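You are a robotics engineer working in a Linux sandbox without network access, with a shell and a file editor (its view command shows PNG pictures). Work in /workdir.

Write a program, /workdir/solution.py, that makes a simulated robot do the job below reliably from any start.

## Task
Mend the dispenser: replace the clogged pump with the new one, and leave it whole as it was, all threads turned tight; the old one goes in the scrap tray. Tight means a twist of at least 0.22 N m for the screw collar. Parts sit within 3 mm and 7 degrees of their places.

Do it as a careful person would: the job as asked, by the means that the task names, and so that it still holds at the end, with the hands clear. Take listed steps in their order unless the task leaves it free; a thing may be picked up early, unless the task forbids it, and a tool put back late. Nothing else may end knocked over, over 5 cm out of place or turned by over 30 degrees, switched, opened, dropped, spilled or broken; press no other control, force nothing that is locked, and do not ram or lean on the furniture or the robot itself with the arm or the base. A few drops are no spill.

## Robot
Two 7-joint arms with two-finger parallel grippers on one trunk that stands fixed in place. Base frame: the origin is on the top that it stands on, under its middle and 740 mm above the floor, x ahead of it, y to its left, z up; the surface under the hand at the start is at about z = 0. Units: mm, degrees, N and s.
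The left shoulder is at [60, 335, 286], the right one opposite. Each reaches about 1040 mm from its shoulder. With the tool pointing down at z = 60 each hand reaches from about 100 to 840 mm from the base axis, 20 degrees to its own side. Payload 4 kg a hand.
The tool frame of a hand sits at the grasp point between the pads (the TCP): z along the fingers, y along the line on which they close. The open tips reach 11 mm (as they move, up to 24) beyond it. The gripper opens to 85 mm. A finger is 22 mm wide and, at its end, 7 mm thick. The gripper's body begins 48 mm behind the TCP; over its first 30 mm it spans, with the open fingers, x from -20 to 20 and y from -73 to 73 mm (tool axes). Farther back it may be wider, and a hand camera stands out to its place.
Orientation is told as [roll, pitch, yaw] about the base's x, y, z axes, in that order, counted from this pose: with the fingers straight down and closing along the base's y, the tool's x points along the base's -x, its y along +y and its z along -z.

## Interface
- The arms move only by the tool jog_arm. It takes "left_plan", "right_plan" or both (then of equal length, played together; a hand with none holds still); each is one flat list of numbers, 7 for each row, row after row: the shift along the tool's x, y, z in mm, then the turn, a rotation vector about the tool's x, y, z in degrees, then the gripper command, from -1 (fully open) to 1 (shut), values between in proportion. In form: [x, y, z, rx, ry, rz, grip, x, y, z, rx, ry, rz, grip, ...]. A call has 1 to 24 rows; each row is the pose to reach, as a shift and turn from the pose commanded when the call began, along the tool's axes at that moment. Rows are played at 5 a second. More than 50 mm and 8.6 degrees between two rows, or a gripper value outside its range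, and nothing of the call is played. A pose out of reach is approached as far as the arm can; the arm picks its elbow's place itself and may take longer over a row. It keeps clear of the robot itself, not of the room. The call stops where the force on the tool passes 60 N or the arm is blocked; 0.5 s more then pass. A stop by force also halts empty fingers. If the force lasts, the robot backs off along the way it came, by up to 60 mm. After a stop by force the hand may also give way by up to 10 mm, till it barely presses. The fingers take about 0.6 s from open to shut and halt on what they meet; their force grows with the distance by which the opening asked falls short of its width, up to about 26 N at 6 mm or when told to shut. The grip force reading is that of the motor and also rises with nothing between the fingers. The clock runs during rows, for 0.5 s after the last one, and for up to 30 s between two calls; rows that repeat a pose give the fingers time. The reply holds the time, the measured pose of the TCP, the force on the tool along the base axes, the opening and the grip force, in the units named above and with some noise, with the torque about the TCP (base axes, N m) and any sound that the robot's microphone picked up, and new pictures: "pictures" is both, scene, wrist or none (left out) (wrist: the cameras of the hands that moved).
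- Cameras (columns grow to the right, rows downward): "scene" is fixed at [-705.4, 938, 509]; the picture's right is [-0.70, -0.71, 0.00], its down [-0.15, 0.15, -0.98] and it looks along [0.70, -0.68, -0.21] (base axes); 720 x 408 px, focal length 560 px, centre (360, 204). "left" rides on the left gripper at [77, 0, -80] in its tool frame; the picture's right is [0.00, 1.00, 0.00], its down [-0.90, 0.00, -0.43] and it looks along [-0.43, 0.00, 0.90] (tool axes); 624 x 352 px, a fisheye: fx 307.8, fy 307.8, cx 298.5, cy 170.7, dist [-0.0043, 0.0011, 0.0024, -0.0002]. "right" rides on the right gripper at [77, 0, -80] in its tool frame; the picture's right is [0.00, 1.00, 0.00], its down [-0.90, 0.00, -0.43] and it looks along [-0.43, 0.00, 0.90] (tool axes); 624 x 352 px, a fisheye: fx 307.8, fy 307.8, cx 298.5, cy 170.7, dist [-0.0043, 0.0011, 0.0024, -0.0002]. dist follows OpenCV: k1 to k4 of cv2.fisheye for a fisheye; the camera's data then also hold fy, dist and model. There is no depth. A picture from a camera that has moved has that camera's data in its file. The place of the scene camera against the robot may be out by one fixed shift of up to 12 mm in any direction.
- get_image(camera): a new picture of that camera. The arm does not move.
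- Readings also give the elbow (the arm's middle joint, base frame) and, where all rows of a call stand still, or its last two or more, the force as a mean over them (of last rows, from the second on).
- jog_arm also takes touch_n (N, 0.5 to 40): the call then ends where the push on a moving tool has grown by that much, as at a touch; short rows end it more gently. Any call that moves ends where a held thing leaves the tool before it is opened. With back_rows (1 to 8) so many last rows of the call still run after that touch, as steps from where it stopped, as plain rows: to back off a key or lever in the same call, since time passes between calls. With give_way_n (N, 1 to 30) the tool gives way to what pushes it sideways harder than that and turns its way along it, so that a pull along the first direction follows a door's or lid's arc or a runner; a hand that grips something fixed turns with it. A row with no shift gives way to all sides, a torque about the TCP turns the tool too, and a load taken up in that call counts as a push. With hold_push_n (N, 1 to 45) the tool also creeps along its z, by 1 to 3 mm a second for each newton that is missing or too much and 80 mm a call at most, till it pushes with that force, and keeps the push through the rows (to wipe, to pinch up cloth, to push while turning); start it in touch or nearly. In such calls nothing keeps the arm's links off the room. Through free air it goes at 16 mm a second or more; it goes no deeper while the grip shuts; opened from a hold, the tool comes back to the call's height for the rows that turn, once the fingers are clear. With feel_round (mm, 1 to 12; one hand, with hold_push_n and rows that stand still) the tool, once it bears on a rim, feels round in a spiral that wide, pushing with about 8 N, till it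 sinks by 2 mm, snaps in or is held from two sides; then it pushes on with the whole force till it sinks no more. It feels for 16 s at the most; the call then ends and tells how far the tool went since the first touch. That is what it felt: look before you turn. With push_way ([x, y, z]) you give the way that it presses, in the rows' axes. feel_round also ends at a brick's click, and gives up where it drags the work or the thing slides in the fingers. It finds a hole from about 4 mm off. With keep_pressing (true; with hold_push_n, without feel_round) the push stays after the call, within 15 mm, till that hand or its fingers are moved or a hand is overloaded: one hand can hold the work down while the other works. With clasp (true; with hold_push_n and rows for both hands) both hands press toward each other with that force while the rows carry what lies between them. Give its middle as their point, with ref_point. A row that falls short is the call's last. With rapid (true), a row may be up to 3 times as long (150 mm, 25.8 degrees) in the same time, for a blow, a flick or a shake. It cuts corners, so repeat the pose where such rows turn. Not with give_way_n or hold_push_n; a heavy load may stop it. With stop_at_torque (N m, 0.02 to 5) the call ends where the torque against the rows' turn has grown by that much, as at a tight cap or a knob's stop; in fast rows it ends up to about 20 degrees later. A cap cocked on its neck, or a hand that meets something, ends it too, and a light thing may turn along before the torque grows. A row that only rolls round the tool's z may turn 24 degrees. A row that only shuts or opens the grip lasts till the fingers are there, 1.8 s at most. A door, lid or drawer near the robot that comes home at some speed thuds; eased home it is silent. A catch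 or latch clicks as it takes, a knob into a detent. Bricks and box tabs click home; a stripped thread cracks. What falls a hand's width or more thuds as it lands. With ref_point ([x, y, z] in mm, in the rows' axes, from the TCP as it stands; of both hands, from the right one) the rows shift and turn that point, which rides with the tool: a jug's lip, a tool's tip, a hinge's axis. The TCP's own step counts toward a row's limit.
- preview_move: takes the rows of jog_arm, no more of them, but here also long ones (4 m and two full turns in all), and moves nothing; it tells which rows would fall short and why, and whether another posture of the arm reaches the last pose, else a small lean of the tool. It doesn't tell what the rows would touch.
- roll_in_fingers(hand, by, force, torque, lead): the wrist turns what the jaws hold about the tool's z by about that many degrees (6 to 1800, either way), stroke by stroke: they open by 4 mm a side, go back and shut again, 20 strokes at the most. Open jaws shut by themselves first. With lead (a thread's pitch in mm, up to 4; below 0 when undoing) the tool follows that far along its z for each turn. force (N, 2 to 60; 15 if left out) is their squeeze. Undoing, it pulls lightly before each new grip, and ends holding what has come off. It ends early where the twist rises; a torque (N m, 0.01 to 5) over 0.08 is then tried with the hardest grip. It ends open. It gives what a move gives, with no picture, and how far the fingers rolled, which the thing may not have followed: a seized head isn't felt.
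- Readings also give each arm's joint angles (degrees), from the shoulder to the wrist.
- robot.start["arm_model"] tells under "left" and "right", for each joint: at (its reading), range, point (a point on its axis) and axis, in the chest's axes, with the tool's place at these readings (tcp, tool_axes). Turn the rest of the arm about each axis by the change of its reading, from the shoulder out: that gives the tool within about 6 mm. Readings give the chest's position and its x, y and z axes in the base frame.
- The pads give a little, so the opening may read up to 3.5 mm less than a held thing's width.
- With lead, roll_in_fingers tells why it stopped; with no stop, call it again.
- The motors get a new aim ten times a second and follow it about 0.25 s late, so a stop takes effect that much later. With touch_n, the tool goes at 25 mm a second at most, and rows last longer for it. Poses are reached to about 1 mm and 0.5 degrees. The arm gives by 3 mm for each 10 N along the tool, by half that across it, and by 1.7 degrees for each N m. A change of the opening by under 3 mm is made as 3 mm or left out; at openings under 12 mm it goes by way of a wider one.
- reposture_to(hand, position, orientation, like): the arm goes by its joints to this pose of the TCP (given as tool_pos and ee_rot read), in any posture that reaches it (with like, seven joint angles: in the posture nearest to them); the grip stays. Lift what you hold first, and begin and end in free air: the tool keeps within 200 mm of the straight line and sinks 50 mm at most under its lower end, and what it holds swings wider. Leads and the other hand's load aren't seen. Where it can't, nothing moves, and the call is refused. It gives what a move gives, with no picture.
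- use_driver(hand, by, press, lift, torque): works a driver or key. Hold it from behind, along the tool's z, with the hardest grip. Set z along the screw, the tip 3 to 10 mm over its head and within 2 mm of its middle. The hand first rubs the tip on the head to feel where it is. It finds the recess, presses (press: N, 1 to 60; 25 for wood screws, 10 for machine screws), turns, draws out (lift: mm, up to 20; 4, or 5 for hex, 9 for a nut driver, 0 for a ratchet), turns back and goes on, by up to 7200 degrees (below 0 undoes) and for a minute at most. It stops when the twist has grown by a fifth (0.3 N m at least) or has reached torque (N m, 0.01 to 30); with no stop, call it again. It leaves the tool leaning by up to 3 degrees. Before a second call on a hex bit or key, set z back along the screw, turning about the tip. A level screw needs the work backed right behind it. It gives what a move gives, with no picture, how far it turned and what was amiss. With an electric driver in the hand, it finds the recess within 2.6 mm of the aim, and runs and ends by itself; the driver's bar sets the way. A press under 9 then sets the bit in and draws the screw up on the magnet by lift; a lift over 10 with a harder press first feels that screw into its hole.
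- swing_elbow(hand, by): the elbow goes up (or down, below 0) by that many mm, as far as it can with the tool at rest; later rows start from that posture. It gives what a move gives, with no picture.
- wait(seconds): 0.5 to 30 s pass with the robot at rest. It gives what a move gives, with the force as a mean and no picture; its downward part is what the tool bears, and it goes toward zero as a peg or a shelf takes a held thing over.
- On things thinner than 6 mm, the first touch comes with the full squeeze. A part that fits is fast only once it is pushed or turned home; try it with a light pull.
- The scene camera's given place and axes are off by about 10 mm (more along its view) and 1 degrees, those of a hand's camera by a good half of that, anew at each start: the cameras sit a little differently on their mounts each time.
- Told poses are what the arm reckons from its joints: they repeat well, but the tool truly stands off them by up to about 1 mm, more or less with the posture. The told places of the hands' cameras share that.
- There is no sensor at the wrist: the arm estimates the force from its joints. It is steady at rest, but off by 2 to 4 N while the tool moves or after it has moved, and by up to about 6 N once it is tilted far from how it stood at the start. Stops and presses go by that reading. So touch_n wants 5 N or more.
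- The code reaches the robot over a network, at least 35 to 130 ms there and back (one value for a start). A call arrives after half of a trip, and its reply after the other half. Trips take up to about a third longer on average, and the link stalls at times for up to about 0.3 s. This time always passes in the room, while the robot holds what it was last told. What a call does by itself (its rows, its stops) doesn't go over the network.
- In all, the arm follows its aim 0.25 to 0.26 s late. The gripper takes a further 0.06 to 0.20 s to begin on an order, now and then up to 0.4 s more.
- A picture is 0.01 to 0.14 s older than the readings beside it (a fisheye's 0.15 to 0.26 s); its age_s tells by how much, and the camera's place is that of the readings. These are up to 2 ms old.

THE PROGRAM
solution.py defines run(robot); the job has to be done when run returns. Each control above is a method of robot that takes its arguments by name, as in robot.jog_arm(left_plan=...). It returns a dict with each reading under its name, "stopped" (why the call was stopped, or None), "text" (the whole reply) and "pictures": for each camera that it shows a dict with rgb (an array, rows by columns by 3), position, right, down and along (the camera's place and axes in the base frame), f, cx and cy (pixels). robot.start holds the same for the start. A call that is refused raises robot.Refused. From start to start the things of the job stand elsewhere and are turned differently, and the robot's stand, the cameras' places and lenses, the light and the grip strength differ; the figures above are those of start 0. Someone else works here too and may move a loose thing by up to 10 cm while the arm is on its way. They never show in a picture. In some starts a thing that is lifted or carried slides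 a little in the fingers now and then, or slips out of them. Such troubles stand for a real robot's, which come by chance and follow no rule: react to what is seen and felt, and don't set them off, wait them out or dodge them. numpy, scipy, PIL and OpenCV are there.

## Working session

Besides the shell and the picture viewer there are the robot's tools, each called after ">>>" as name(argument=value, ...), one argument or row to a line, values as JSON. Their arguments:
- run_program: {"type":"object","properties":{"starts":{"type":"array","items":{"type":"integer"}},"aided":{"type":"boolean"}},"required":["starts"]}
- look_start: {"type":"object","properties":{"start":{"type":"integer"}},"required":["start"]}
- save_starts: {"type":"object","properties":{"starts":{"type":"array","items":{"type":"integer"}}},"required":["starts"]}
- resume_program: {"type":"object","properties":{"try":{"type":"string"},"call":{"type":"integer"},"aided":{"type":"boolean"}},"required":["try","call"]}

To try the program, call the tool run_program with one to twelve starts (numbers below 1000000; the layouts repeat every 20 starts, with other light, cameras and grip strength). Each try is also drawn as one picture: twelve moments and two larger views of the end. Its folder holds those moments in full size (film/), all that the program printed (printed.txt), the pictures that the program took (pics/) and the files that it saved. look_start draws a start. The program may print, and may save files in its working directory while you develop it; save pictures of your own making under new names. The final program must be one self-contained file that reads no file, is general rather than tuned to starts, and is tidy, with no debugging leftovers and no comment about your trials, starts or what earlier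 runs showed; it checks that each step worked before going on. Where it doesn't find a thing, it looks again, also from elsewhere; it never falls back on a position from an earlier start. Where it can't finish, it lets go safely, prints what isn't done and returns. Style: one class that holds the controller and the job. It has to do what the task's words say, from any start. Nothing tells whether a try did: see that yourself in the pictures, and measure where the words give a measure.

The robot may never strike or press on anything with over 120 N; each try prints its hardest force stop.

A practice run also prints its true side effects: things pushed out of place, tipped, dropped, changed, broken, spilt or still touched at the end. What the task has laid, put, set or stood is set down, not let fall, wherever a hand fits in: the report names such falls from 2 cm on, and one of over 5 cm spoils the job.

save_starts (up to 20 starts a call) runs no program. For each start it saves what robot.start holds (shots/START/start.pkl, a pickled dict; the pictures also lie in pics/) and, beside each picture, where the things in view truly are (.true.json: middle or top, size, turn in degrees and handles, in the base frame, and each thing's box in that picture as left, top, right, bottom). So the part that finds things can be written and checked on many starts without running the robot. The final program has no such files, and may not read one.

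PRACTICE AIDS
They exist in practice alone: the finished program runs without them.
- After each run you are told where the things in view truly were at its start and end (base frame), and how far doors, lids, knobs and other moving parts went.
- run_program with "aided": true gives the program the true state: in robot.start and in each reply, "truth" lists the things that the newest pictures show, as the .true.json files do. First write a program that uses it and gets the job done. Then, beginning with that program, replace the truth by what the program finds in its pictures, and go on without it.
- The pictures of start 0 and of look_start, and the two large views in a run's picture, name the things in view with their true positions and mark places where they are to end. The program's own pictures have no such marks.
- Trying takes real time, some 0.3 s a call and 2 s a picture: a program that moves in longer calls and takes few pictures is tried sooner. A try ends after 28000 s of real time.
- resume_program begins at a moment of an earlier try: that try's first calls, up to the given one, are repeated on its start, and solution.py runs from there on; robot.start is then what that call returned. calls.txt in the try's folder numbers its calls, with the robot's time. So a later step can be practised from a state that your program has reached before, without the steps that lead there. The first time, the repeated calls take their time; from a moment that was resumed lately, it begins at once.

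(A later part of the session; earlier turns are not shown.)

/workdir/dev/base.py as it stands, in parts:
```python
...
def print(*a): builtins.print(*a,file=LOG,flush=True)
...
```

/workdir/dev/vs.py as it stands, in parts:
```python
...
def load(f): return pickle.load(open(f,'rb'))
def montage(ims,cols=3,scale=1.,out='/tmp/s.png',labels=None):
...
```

View /tmp/s.png

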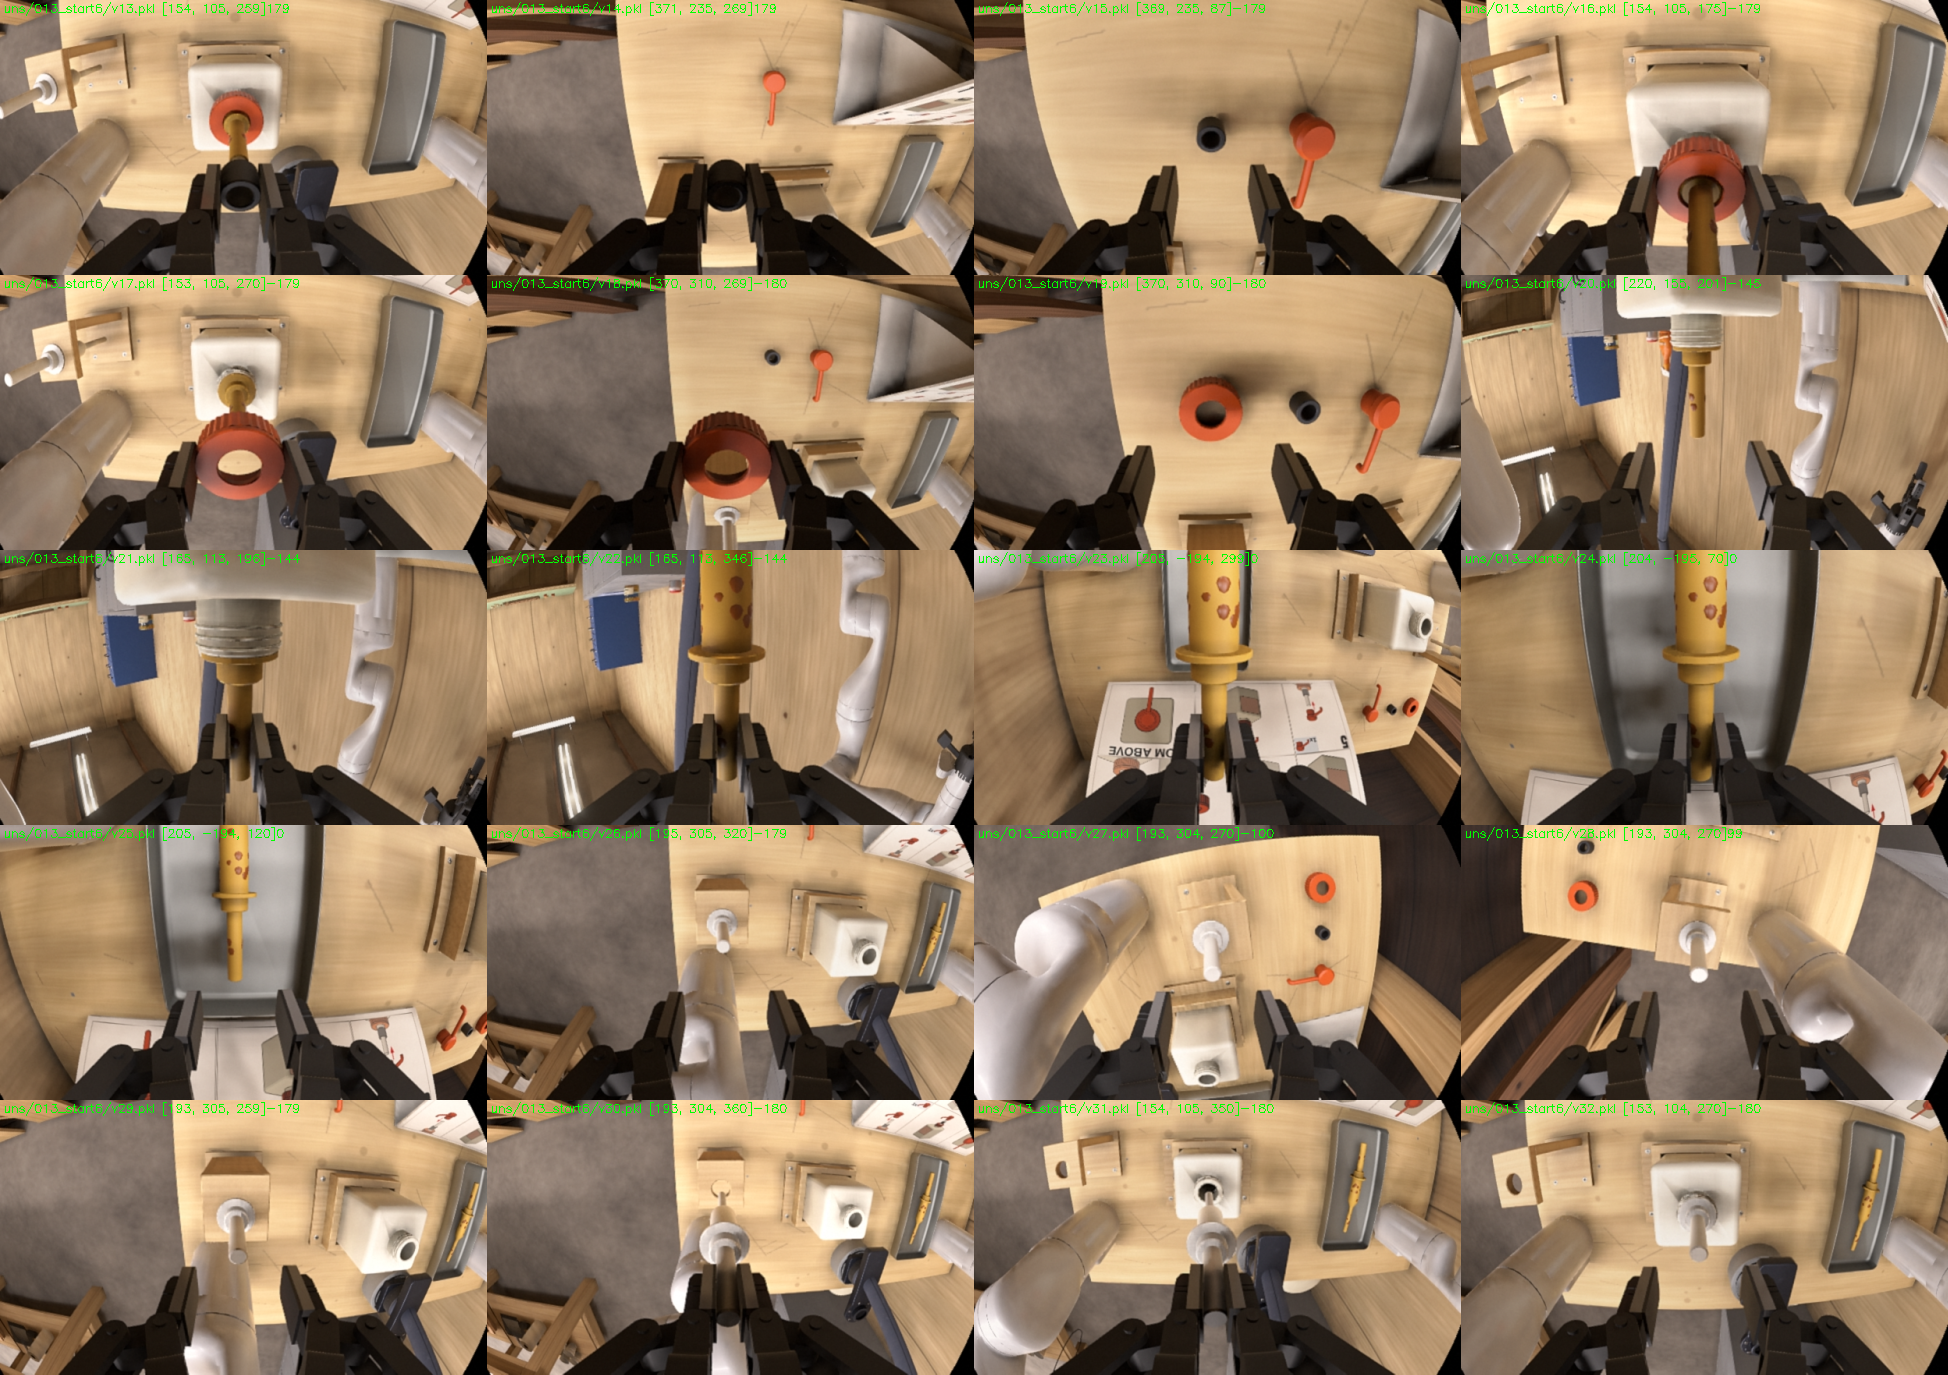

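View /tmp/s2.png

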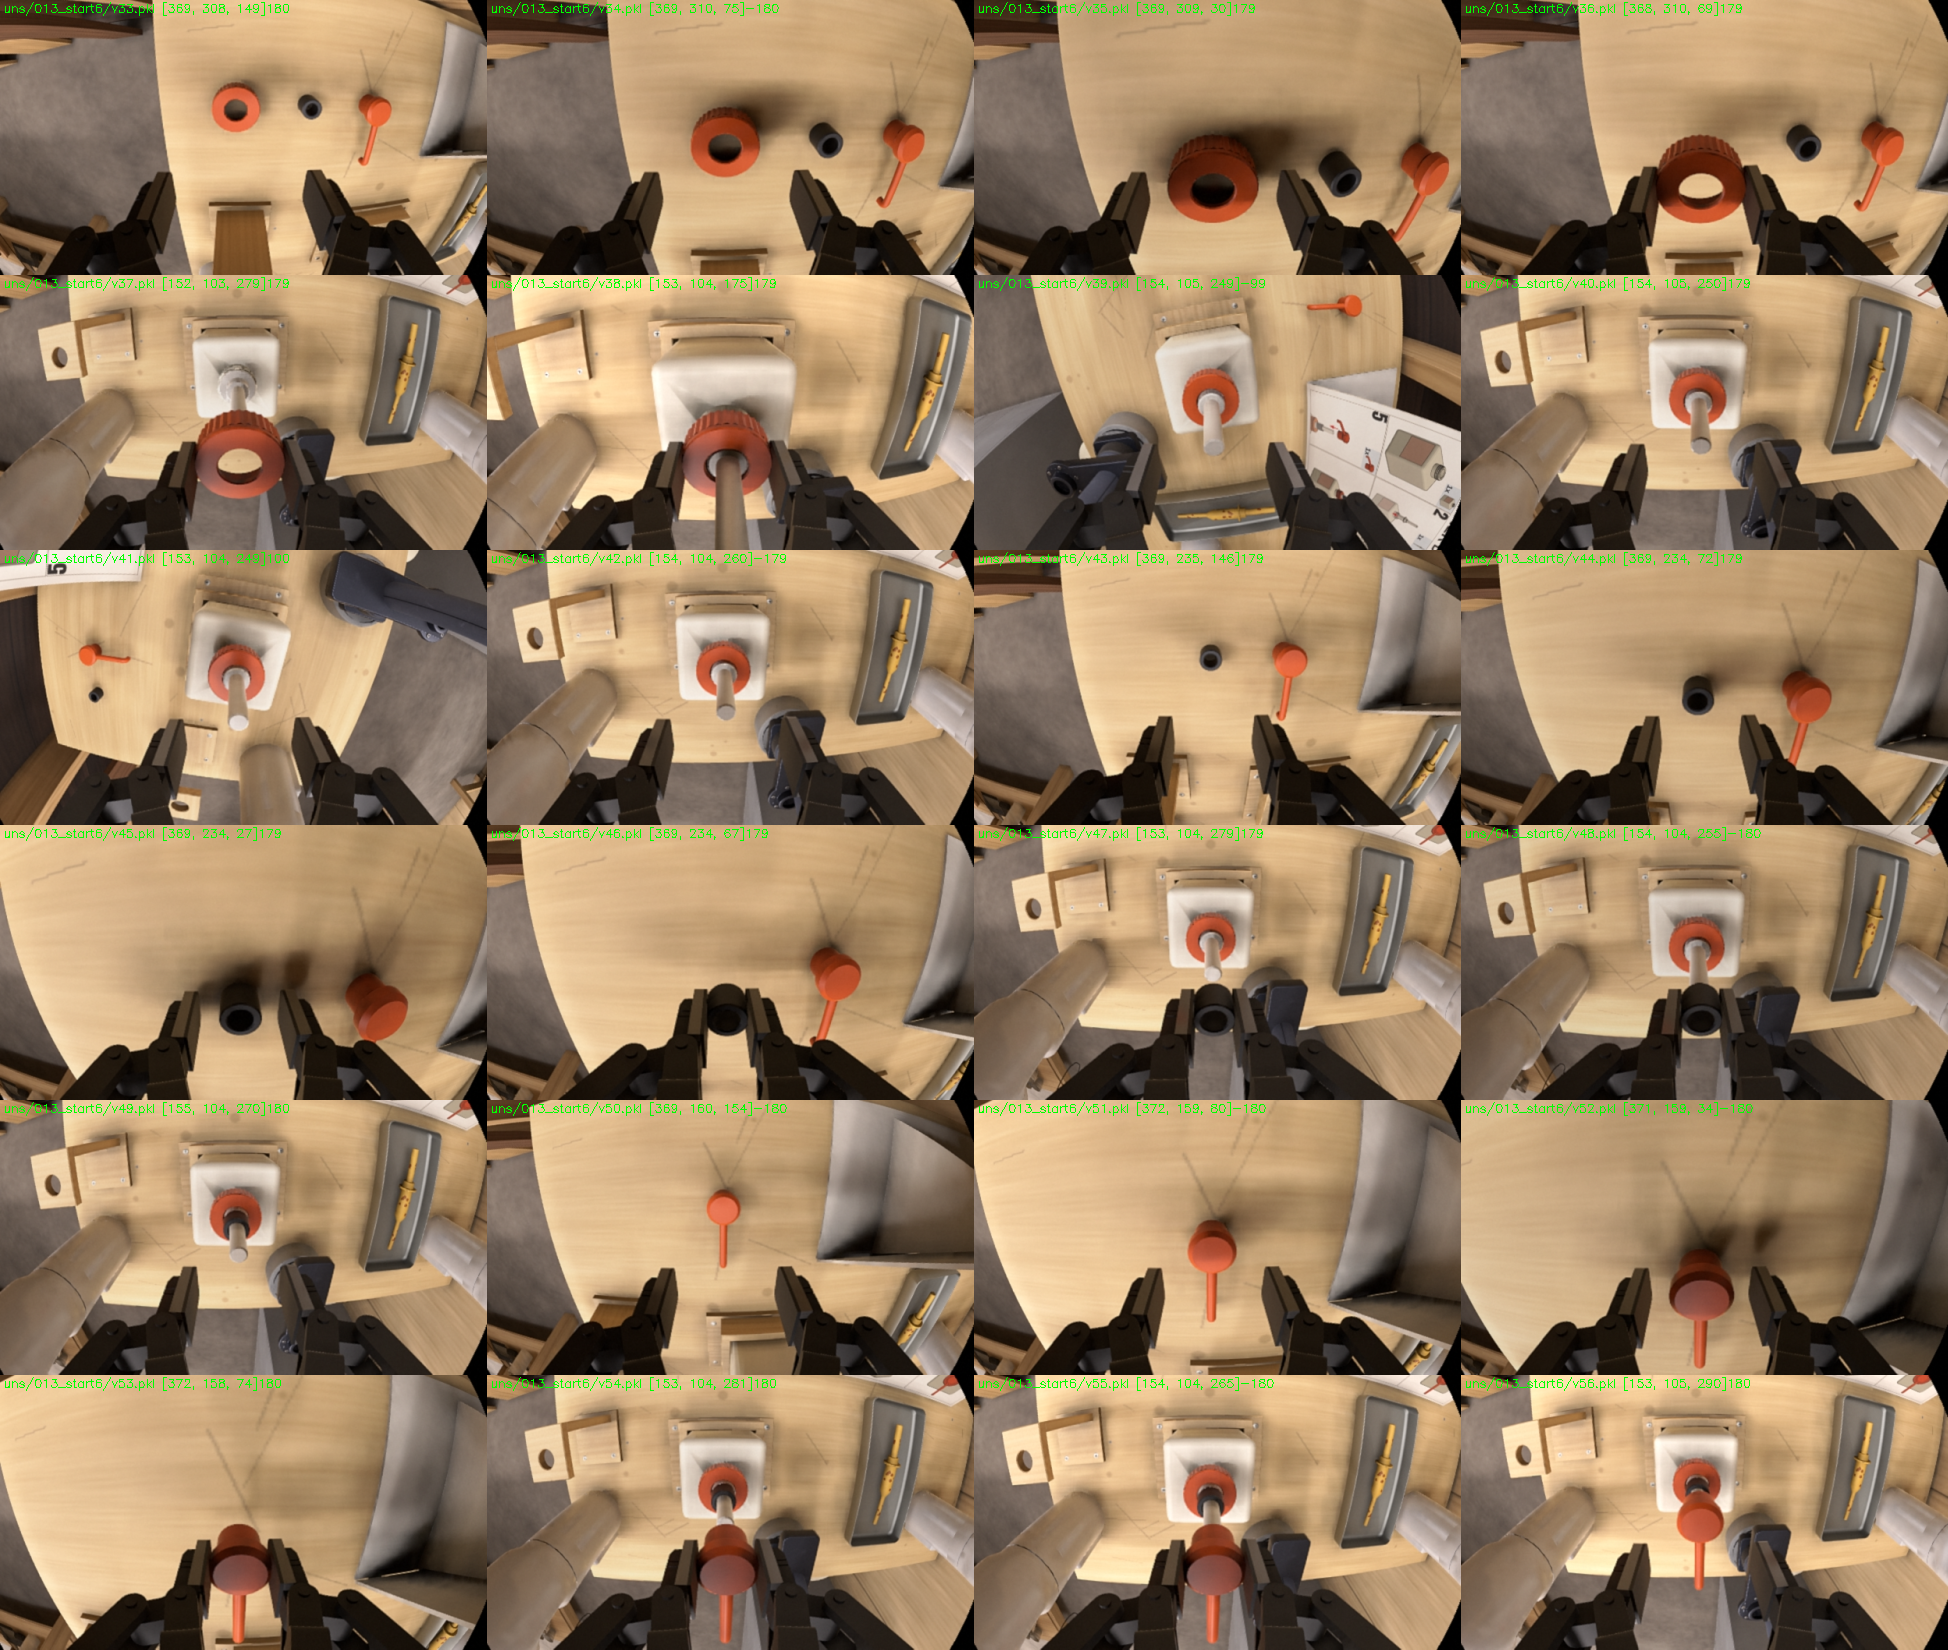

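```bash
cd /workdir; grep -l "left the tool" runs/*/log.txt runs/*/printed.txt; for f in $(grep -l "left the tool" runs/*/log.txt runs/*/printed.txt); do echo == $f; grep -B4 -A8 "left the tool" $f | cut -c1-260 | head -30; done; python3 - <<'E'
import pickle
p,r,t=pickle.load(open('runs/013_start6/v02.pkl','rb'))
for x in t: print(x)
print({k:v for k,v in p.items() if k!='rgb'})
E
grep -E "screw collar|new pump" runs/013_start6/log.txt | cut -c1-100
```

```text
runs/013_start12/log.txt
runs/013_start19/log.txt
== runs/013_start12/log.txt
     pump head [344. 159.  16.] yaw -90.0 tilt 0 rel [-27.2  -0.6  64. ] gap 54.0 t 448.4
     pump head [344. 159.  16.] yaw -90.0 tilt 0 rel [-26.9  -0.1  18.9] gap 54.0 t 450.9
fingers 452.6 l [370.6, 159.1, 35.2] [-0.1, -0.2, -179.9] F [0.9, -0.5, -1.0] Tz -0.22 gap 31.5 22.9 q7 30.7 
     pump head [344. 158.  56.] yaw -90.0 tilt 0 rel [-26.7   0.8  19.2] gap 31.5 t 454.0
STOP stopped in row 4 (left hand): the held thing left the tool; the commanded pose is now the measured one 455.2 [370.6, 159.2, 186.2] 0.0
     new pump [154.0, 105.0, 122.0] yaw 156.0 tilt 0 [24.0, 221.0]
     stroke sleeve [154.0, 105.0, 173.0] yaw -90.0 tilt 0 [163.0, 183.0]
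     pump head [476.0, 118.0, 11.0] yaw 80.0 tilt 80 [-15.0, 36.0]
     screw collar [154.0, 105.0, 146.0] yaw -85.0 tilt 0 [137.0, 156.0]
     clogged pump [132.0, -195.0, 18.0] yaw 86.0 tilt 84 [-16.0, 52.0]
     new pump [154.0, 105.0, 122.0] yaw 156.0 tilt 0 [24.0, 221.0]
     stroke sleeve [154.0, 105.0, 173.0] yaw -90.0 tilt 0 [163.0, 183.0]
     pump head [476.0, 118.0, 11.0] yaw 80.0 tilt 80 [-15.0, 36.0]
== runs/013_start19/log.txt
lay 210.4 l [205.4, -195.7, 38.5] [-0.2, 0.4, -0.3] F [-0.1, 0.6, 0.5] Tz -0.1 gap 11.5 36.1 q7 81.7 row 24 (left hand): the force on the tool changed by as much as was asked; the 
fingers 211.8 l [205.3, -195.8, 38.4] [0.2, 0.0, -0.3] F [-0.6, 0.6, -0.3] Tz -0.14 gap 40.3 0.0 q7 81.5 
     clogged pump [ 133. -196.   18.] yaw 86.0 tilt 84 rel [ 72.4  -2.2 101.4] gap 40.3 t 213.3
fingers 239.8 l [193.3, 305.1, 204.5] [0.0, 0.0, -180.0] F [-0.1, -1.4, 1.1] Tz -0.05 gap 12.1 36.1 q7 -19.1 
out 242.6 l [192.7, 305.2, 339.1] [0.0, 0.1, -179.9] F [-0.9, -1.0, -0.1] Tz -0.08 gap 0.0 29.0 q7 -20.7 row 12 (left hand): the held thing left the tool; the commanded pose is now the
   >> ['heard: thud']
STOP stopped in row 12 (left hand): the held thing left the tool; the commanded pose is now the measured one 242.6 [192.7, 305.2, 339.1] 0.0
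     new pump [194.0, 305.0, 116.0] yaw -100.0 tilt 0 [17.0, 214.0]
     stroke sleeve [371.0, 235.0, 10.0] yaw -90.0 tilt 0 [0.0, 20.0]
     pump head [343.0, 160.0, 16.0] yaw -89.0 tilt 0 [0.0, 31.0]
     screw collar [370.0, 310.0, 10.0] yaw -20.0 tilt 0 [0.0, 19.0]
     clogged pump [133.0, -196.0, 18.0] yaw 86.0 tilt 84 [-16.0, 52.0]
     new pump [194.0, 305.0, 116.0] yaw -100.0 tilt 0 [17.0, 214.0]
     stroke sleeve [371.0, 235.0, 10.0] yaw -90.0 tilt 0 [0.0, 20.0]
     pump head [343.0, 160.0, 16.0] yaw -89.0 tilt 0 [0.0, 31.0]
{'name': 'new pump', 'centre': [194.0, 305.0, 116.0], 'size': [34.0, 34.0, 197.0], 'yaw': -90.0, 'tilt': 0, 'foot_top_z': [17.0, 214.0]}
{'name': 'stroke sleeve', 'centre': [154.0, 105.0, 173.0], 'size': [21.0, 21.0, 20.0], 'yaw': -90.0, 'tilt': 0, 'foot_top_z': [163.0, 183.0]}
{'name': 'pump head', 'centre': [127.0, 105.0, 218.0], 'size': [32.0, 86.0, 31.0], 'yaw': -90.0, 'tilt': 2, 'foot_top_z': [201.0, 235.0]}
{'name': 'screw collar', 'centre': [154.0, 105.0, 146.0], 'size': [47.0, 47.0, 19.0], 'yaw': -90.0, 'tilt': 0, 'foot_top_z': [137.0, 156.0]}
{'name': 'clogged pump', 'centre': [154.0, 105.0, 123.0], 'size': [34.0, 34.0, 197.0], 'yaw': -90.0, 'tilt': 0, 'foot_top_z': [24.0, 221.0]}
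{'name': 'scrap tray', 'top': [134.0, -195.0, 4.0], 'size': [120.0, 260.0], 'yaw': -90.0}
{'name': 'leaflet', 'centre': [393.0, -165.0, 133.0], 'size': [420.0, 193.0, 265.0], 'yaw': -90.0, 'tilt': 0, 'foot_top_z': [0.0, 265.0]}
{'name': 'slow hardener can', 'centre': [154.0, 105.0, 79.0], 'size': [90.0, 90.0, 140.0], 'yaw': -90.0, 'tilt': 0, 'foot_top_z': [9.0, 149.0]}
{'position': array([275.6, 230.7, 499.3]), 'right': array([ 0.0045, -1.    , -0.0015]), 'down': array([-0.9034, -0.0047,  0.4288]), 'along': array([-4.288e-01, -6.000e-04, -9.034e-01]), 'f': 307.8, 'cx': 298.5, 'cy': 170.7, 'fy': 307.8, 'dist': array([-0.0043,  0.0011,  0.0024, -0.0002]), 'model': 'fisheye', 'age_s': 0.253}
     screw collar [154. 105. 155.] yaw -80.0 tilt 0 rel [-0.6  0.2 20. ] gap 46.2 t 155.4
     screw collar [153. 105. 250.] yaw -80.0 tilt 0 rel [-0.7  0.5 20.3] gap 46.2 t 158.0
     screw collar [370. 310. 249.] yaw -80.0 tilt 0 rel [-0.6  0.2 20.4] gap 46.2 t 160.7
     screw collar [369. 310.  10.] yaw -80.0 tilt 0 rel [-0.9  0.1 80.5] gap 64.4 t 169.5
     new pump [194. 305. 270.] yaw -90.0 tilt 0 rel [ 0.4 -0.6 90.3] gap 11.8 t 234.2
     new pump [155. 105. 260.] yaw -90.0 tilt 0 rel [ 0.7 -0.1 90.4] gap 11.8 t 238.3
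     new pump [154. 105. 123.] yaw -90.0 tilt 0 rel [ -0.    0.8 147.4] gap 45.5 t 250.1
     screw collar [369. 310.  10.] yaw -80.0 tilt 0 rel [ -0.1  -0.6 139.3] gap 69.6 t 253.6
     screw collar [369. 310.  10.] yaw -80.0 tilt 0 rel [-0.2  0.5 65.4] gap 69.6 t 256.2
     screw collar [369. 310.  10.] yaw -80.0 tilt 0 rel [-0.1 -0.3 20. ] gap 69.6 t 258.6
     screw collar [369. 310.  49.] yaw -80.0 tilt 0 rel [ 0.3  0.5 20.6] gap 45.9 t 261.4
     screw collar [153. 104. 259.] yaw -80.0 tilt 0 rel [ 0.1 -0.2 20.5] gap 45.9 t 265.3
     screw collar [154. 105. 155.] yaw -79.0 tilt 0 rel [ 0.2 -0.1 20.1] gap 45.9 t 275.2
     screw collar [154. 105. 146.] yaw -91.0 tilt 0 rel [ -0.6  -0.1 103.8] gap 58.1 t 368.9
     screw collar [154. 105. 146.] yaw -91.0 tilt 0 rel [  0.4   0.3 104.9] gap 58.1 t 371.7
     screw collar [154. 105. 146.] yaw -91.0 tilt 0 rel [ -0.8  -0.4 103.4] gap 58.1 t 374.3
     new pump [154. 104. 122.] yaw -137.0 tilt 0 rel [ -1.4   0.7 138.3] gap 58.1 t 376.9
```

```bash
cd /workdir; ls runs/003_start10/; python3 dev/vs.py runs/003_start10/v*.pkl -c 3 -s 1
```

```text
calls.txt
film
film.png
pics
printed.txt
solution.py
v01.pkl
v02.pkl
v03.pkl
v04.pkl
v05.pkl
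v06.pkl
v07.pkl
v08.pkl
v09.pkl
v10.pkl
v11.pkl
v12.pkl
v13.pkl
v14.pkl
v15.pkl
v16.pkl
v17.pkl
```

View /tmp/s.png

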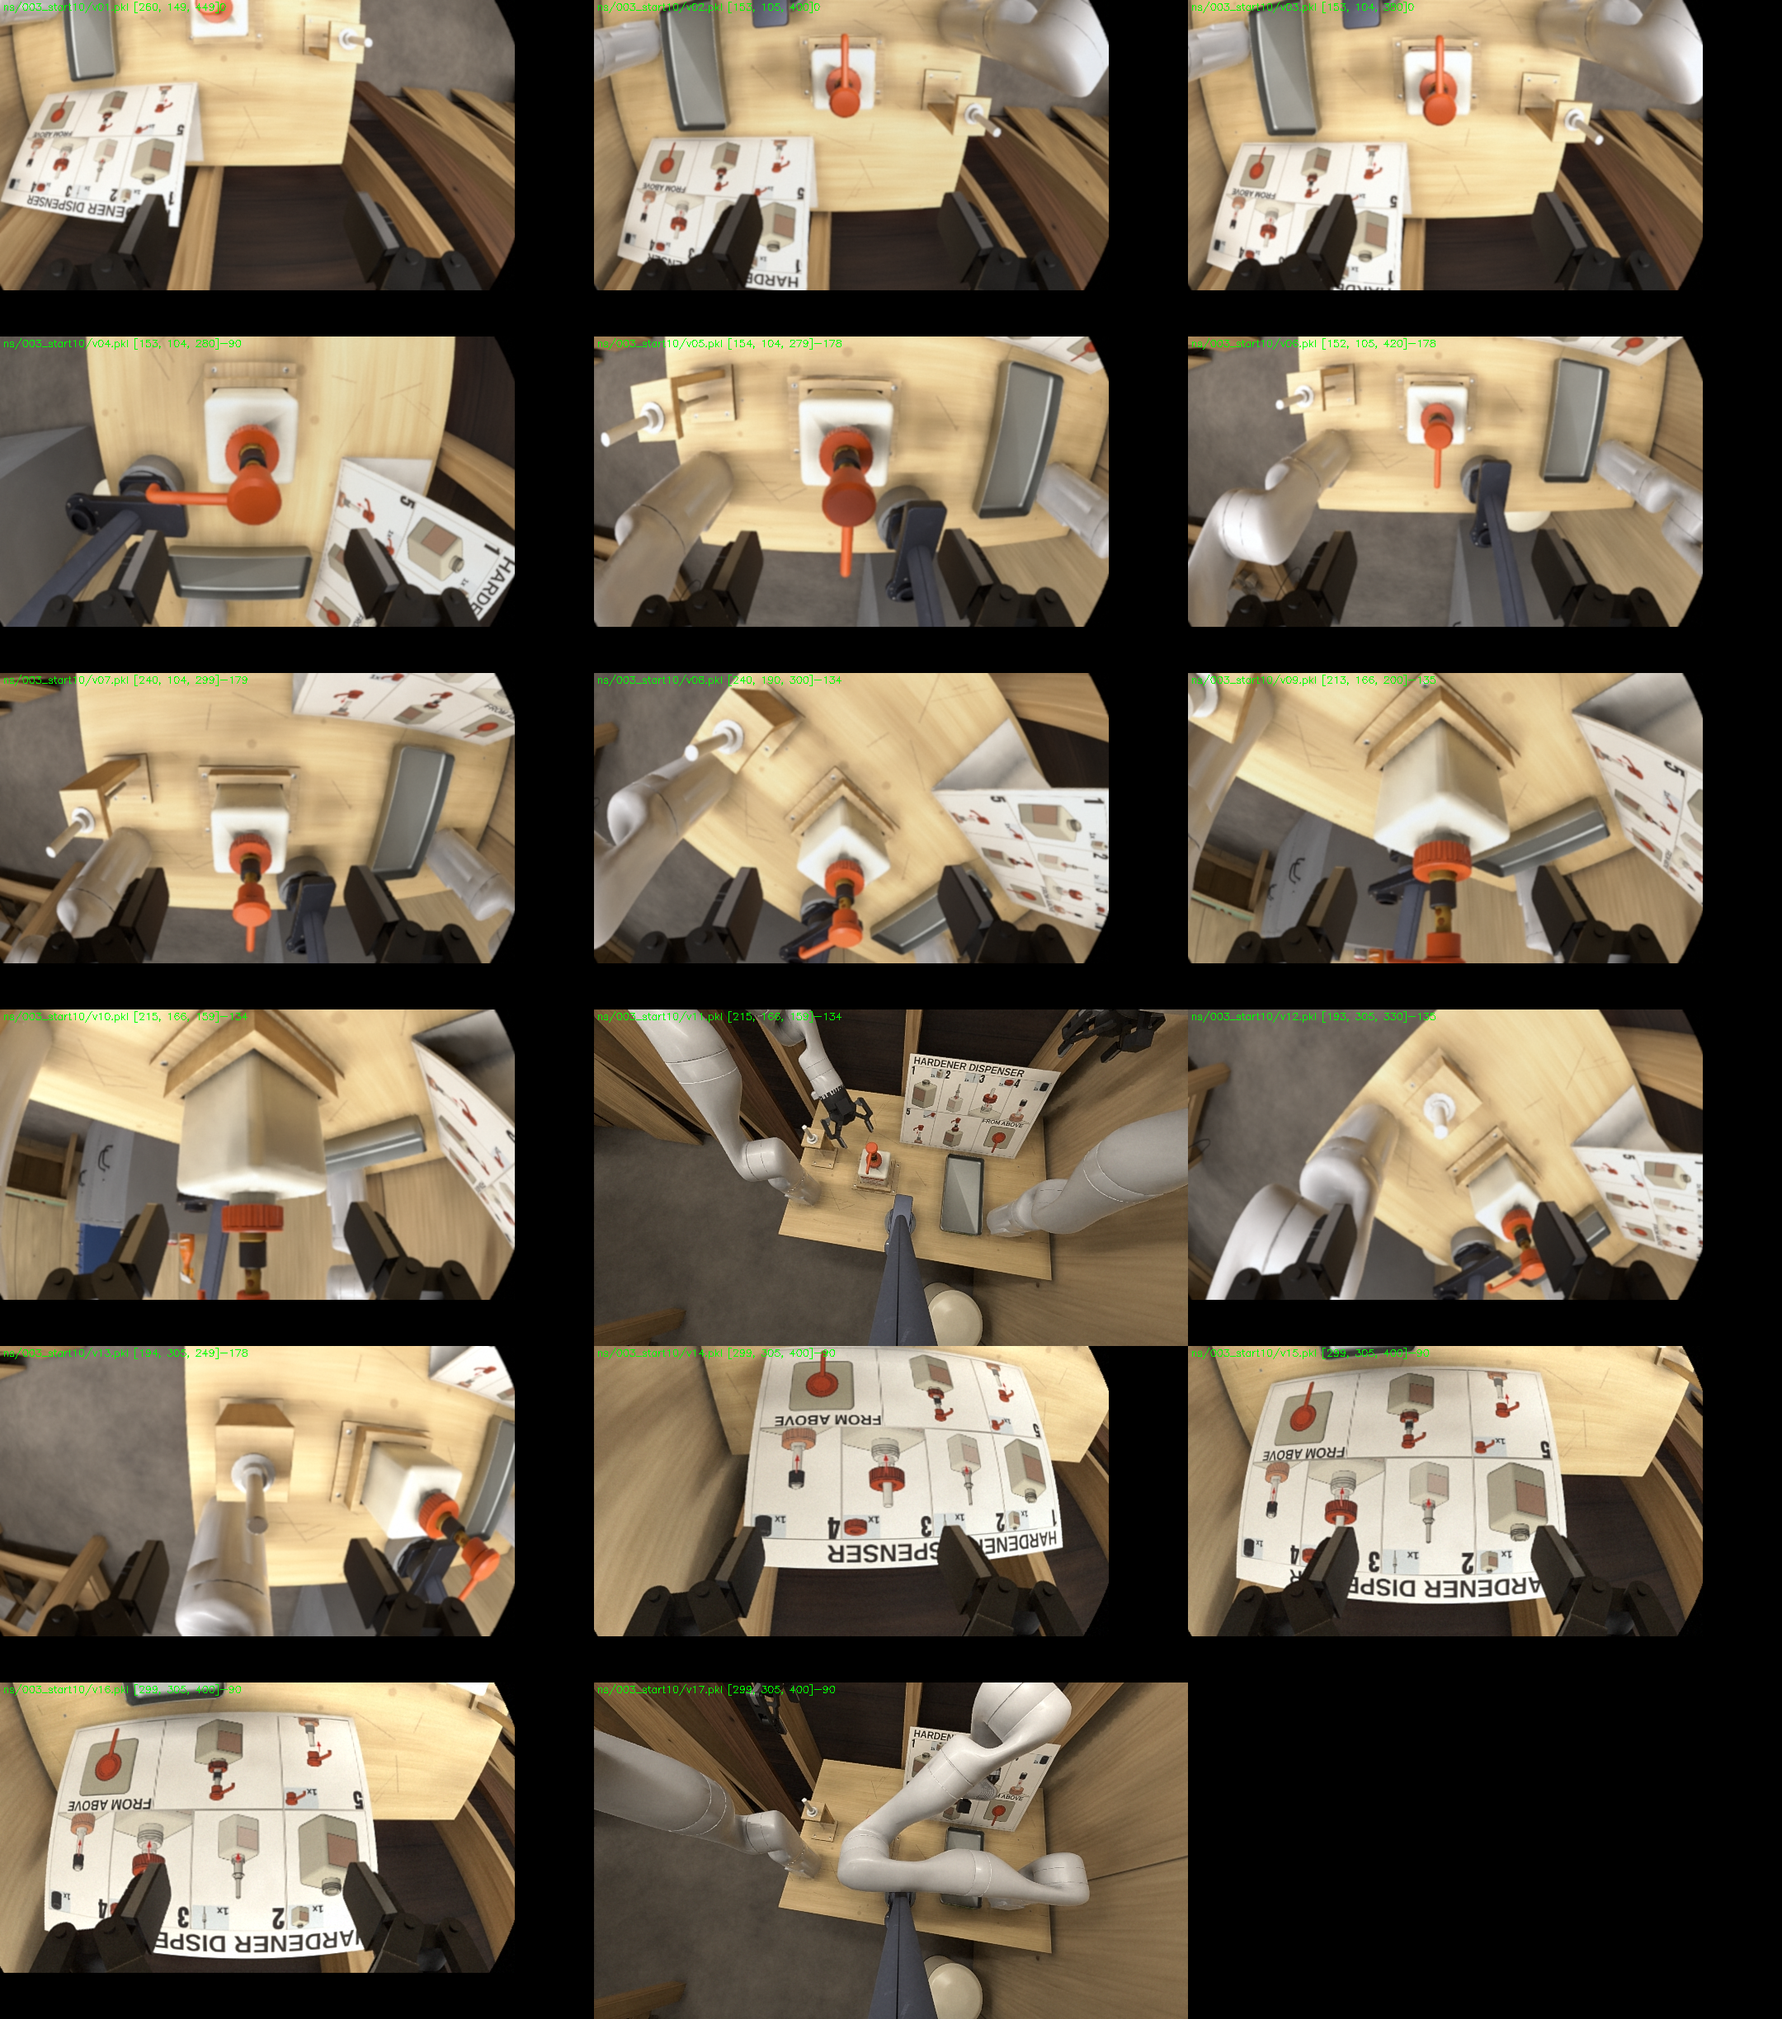

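```bash
cd /workdir; cat > dev/c1.py <<'E'
import sys;sys.path.insert(0,'dev')
from vs import *
import glob
# wood colour and white colour across all starts
def proj(p,X):
    d=(np.atleast_2d(X)-p['position'])@np.array([p['right'],p['down'],p['along']]).T
    r=np.hypot(d[:,0],d[:,1]);t=np.arctan2(r,d[:,2]);k=p['dist']
    td=t*(1+k[0]*t**2+k[1]*t**4+k[2]*t**6+k[3]*t**8)
    return d[:,:2]*(p['f']*td/r)[:,None]+[p['cx'],p['cy']]
for f in sorted(glob.glob('runs/013_start*/v02.pkl')):
    p,r,t=load(f)
    im=cv2.blur(p['rgb'],(3,3))
    o=[]
    for X in ([280,200,0],[185,135,128],[154,105,235],[134,-195,4],[194,305,214],[200,500,0]):
        u=proj(p,X)[0].round().astype(int)
        try:o.append(im[u[1],u[0]])
        except: pass
    print(f[9:17],*o)
ims=[]
for s in range(20):
    try: d=pickle.load(open(f'shots/{s}/start.pkl','rb'))
    except Exception as e: continue
    ims.append(d['pictures']['left']['rgb'])
    print(s,d['left_tool_pos'],d['left_joint angles'],d['right_tool_pos'],d['right_elbow'])
montage(ims,4,.75)
E
python3 dev/c1.py
```

```text
start11/ [247 217 171] [254 254 254] [255 138  84] [137 132 125] [254 254 254] [123 111 104]
start12/ [202 170 137] [223 214 212] [221 101  59] [119 115 116] [175 153 132] [106  95  93]
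start13/ [253 232 185] [251 252 251] [253 159 115] [164 153 142] [252 252 254] [129 110  99]
start14/ [215 187 145] [229 227 219] [230 107  59] [119 114 110] [215 211 203] [107  97  90]
start15/ [255 240 183] [255 255 254] [255 157 102] [151 145 131] [255 255 249] [129 116 103]
start17/ [231 199 147] [246 245 236] [243 133  79] [39 31 24] [247 246 242] [231 221 208]
start18/ [248 225 176] [253 252 248] [255 151  98] [154 153 148] [254 243 215] [125 114 105]
start19/ [245 223 167] [250 244 237] [253 157 108] [151 138 118] [208 177 140] [127 107  88]
start6/v [237 200 152] [251 242 230] [248 114  62] [136 127 119] [255 248 239] [130 114 104]
start7/v [254 242 185] [254 254 254] [254 156  98] [158 153 143] [255 254 250] [131 118 109]
start8/v [227 209 177] [226 225 228] [222 132  91] [134 133 134] [190 177 167] [104  95  94]
start9/v [255 235 173] [254 255 254] [255 155  93] [159 151 135] [245 237 219] [130 115  99]
0 [368.9, 399.0, 447.3] [-4.8, 0.6, 8.2, 80.2, -0.1, 99.2, -167.0] [373.2, -335.3, 390.0] [205.8, -89.2, 598.0]
1 [390.2, 522.6, 389.3] [-14.0, 9.2, 20.2, 81.7, -3.2, 89.6, -146.1] [373.4, -335.3, 390.0] [61.1, -371.9, 705.0]
2 [354.8, 539.0, 395.0] [-17.4, 6.1, 20.8, 84.1, -2.1, 90.1, -141.8] [373.2, -335.8, 394.7] [73.1, -244.8, 697.9]
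3 [248.7, 282.8, 485.8] [73.3, -20.6, 32.0, 86.2, 11.6, 111.2, 141.3] [374.0, -334.8, 390.1] [72.0, -245.0, 698.1]
4 [378.9, 587.2, 392.1] [-18.8, 13.4, 27.3, 76.6, -6.1, 91.4, -134.6] [373.7, -335.2, 391.3] [60.9, -372.0, 704.9]
5 [317.9, 441.2, 455.3] [-37.2, -3.5, -12.2, 82.6, -0.8, 100.8, -155.2] [373.9, -335.2, 390.8] [76.9, -231.0, 695.0]
6 [281.5, 363.8, 480.9] [-70.3, -14.8, -39.6, 82.7, -9.9, 108.5, -151.6] [373.1, -334.9, 390.4] [60.0, -367.1, 705.2]
7 [342.7, 421.9, 457.1] [-20.5, -1.5, -2.1, 80.4, -0.1, 101.1, -161.7] [373.7, -335.0, 390.2] [206.0, -89.0, 598.8]
8 [307.1, 448.4, 451.8] [-47.8, -4.6, -19.2, 84.0, -1.5, 100.3, -151.7] [373.6, -335.2, 390.0] [69.0, -412.8, 697.9]
9 [334.3, 428.3, 469.1] [-17.7, -2.0, 2.2, 78.8, 0.1, 103.3, -160.1] [373.7, -335.3, 390.4] [77.0, -231.0, 695.0]
10 [310.3, 446.1, 481.4] [-24.8, -3.7, 0.4, 77.9, 0.0, 105.7, -154.8] [373.5, -335.3, 390.2] [75.2, -238.1, 696.0]
11 [287.8, 358.5, 475.1] [-59.1, -12.5, -35.6, 83.5, -7.6, 106.6, -158.0] [372.6, -335.5, 390.7] [60.9, -374.9, 704.0]
12 [294.8, 354.1, 472.0] [-70.7, -14.0, -43.6, 83.5, -10.1, 106.4, -155.2] [373.3, -335.1, 390.2] [61.9, -379.0, 703.9]
13 [415.0, 482.2, 418.3] [4.2, 10.5, 35.4, 76.0, -6.0, 95.3, -150.0] [373.8, -335.2, 390.6] [87.0, -205.0, 686.9]
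14 [296.8, 350.4, 477.1] [-75.7, -14.8, -46.9, 82.1, -11.2, 107.8, -153.6] [373.5, -335.3, 390.2] [61.0, -371.1, 705.0]
15 [351.1, 415.5, 464.1] [-10.1, -0.8, 6.4, 78.5, 0.0, 102.2, -163.4] [373.9, -335.1, 390.4] [80.8, -221.2, 692.1]
16 [331.3, 431.3, 446.6] [-27.4, -2.8, -6.2, 83.6, -0.2, 99.0, -158.9] [373.6, -335.3, 390.4] [78.0, -227.0, 694.2]
17 [246.3, 284.4, 473.6] [57.1, -18.6, 24.8, 88.9, 8.1, 107.9, 149.1] [373.3, -335.2, 390.5] [59.9, -367.0, 705.0]
18 [319.6, 492.6, 391.2] [-30.6, -1.0, 1.7, 92.0, 0.0, 89.2, -147.9] [374.0, -335.5, 390.1] [84.0, -214.0, 690.0]
19 [395.7, 486.2, 405.5] [0.3, 7.7, 30.5, 81.0, -3.9, 92.4, -150.2] [373.5, -335.5, 390.2] [78.0, -228.8, 694.0]
```

View /tmp/s.png

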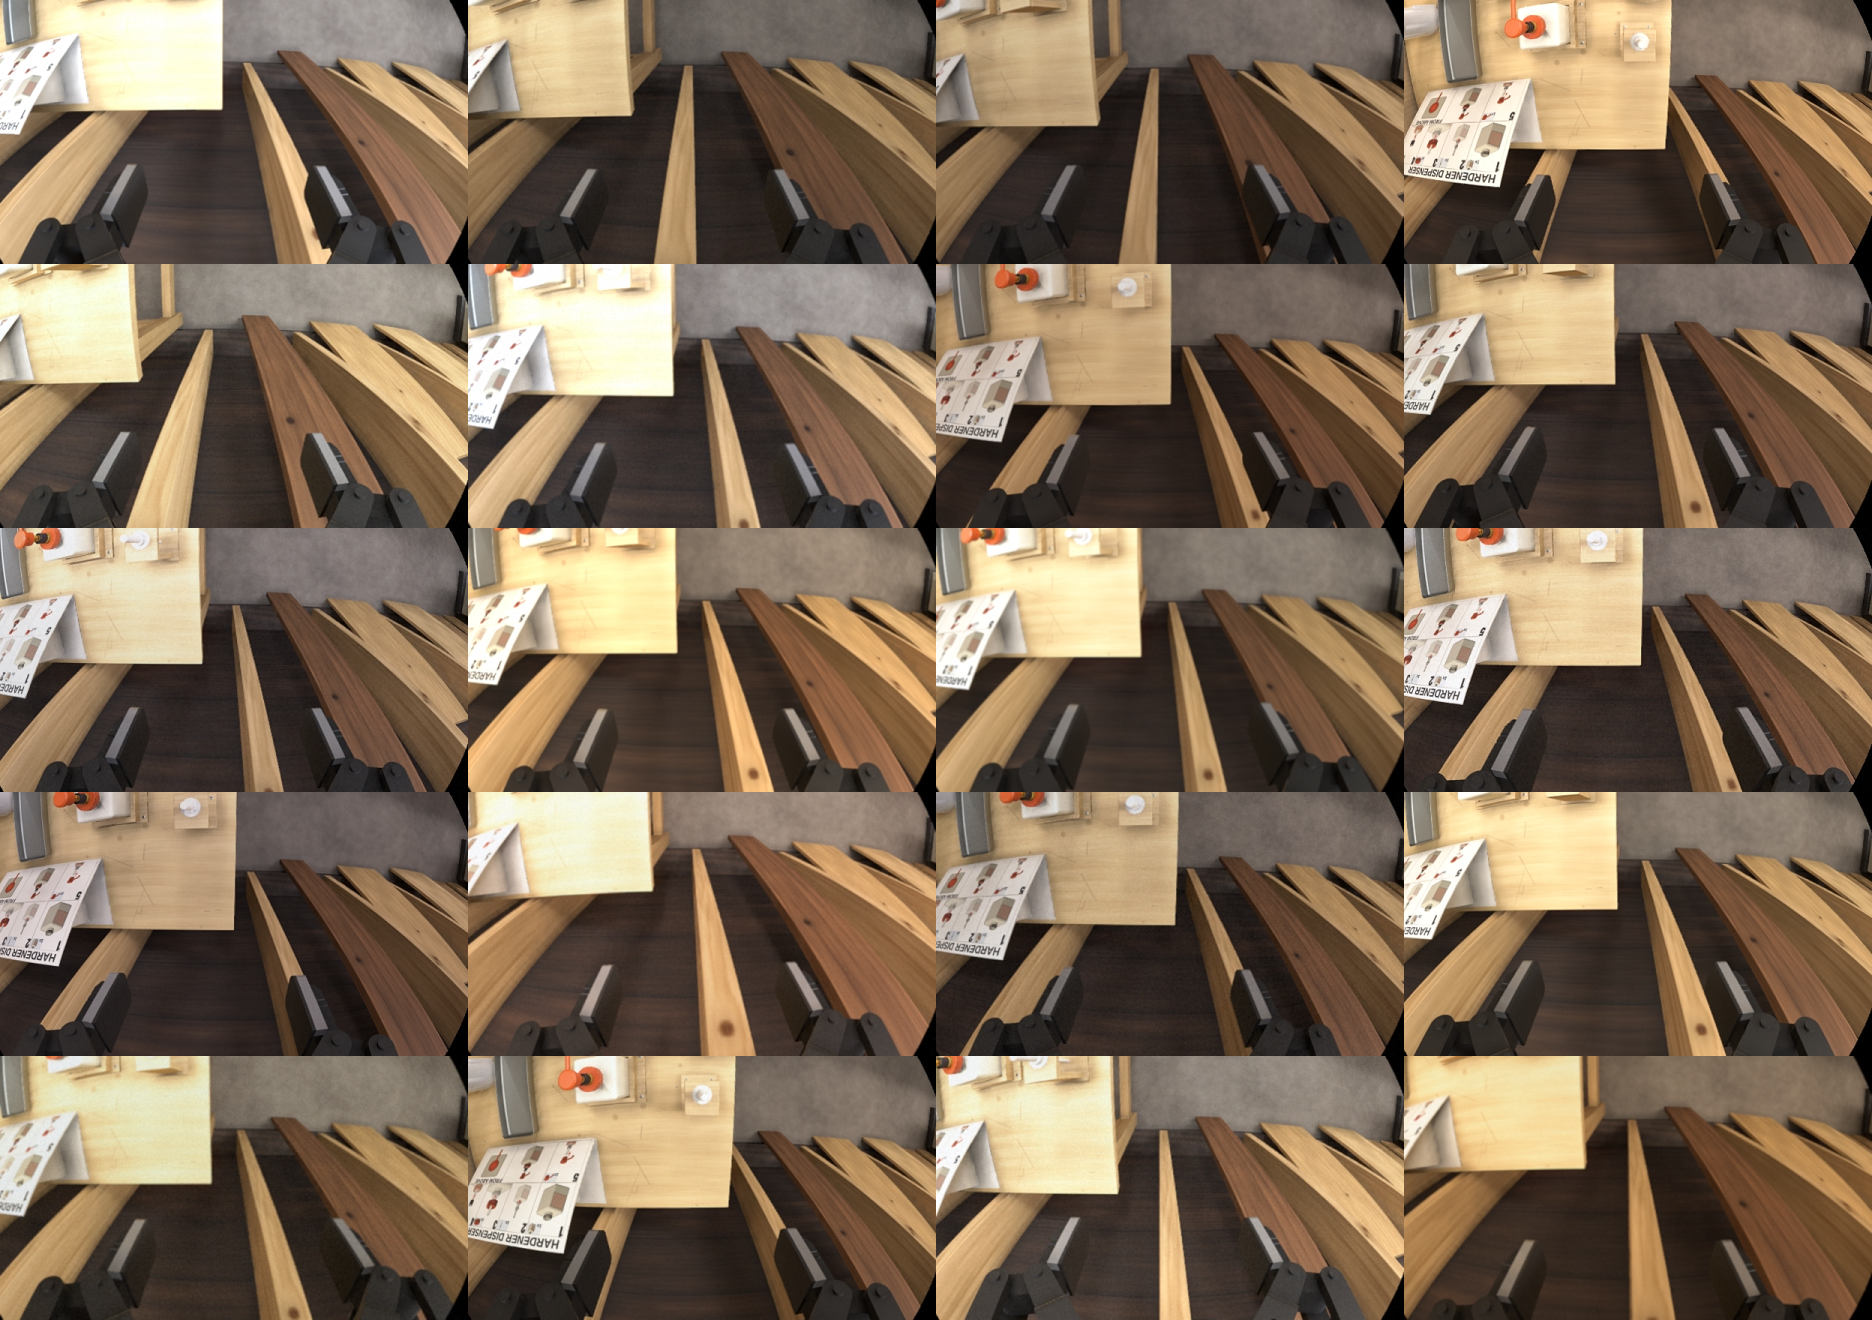

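```bash
cd /workdir; cat > dev/c2.py <<'E'
import sys;sys.path.insert(0,'dev')
from vs import *
def crop(f,x,y,w=120,h=120,s=4):
    im=load(f)[0]['rgb'][y:y+h,x:x+w]; return cv2.resize(im,(480,480),interpolation=cv2.INTER_CUBIC)
r='runs/013_start6/'
ims=[crop(r+'v05.pkl',180,90,170,170),crop(r+'v19.pkl',460,135,130,130),crop(r+'v34.pkl',470,140,130,130),crop('runs/003_start10/v13.pkl',480,170,144,144),
crop(r+'v54.pkl',210,150,200,200),crop(r+'v41.pkl',240,110,130,130),crop(r+'v29.pkl',240,90,130,130),crop(r+'v25.pkl',190,0,220,220),
crop(r+'v45.pkl',240,160,140,140),crop(r+'v31.pkl',230,70,160,160),crop(r+'v38.pkl',470,30,150,200),crop(r+'v07.pkl',10,20,180,180)]
montage(ims,4,1)
E
python3 dev/c2.py
```

```text
(no output)
```

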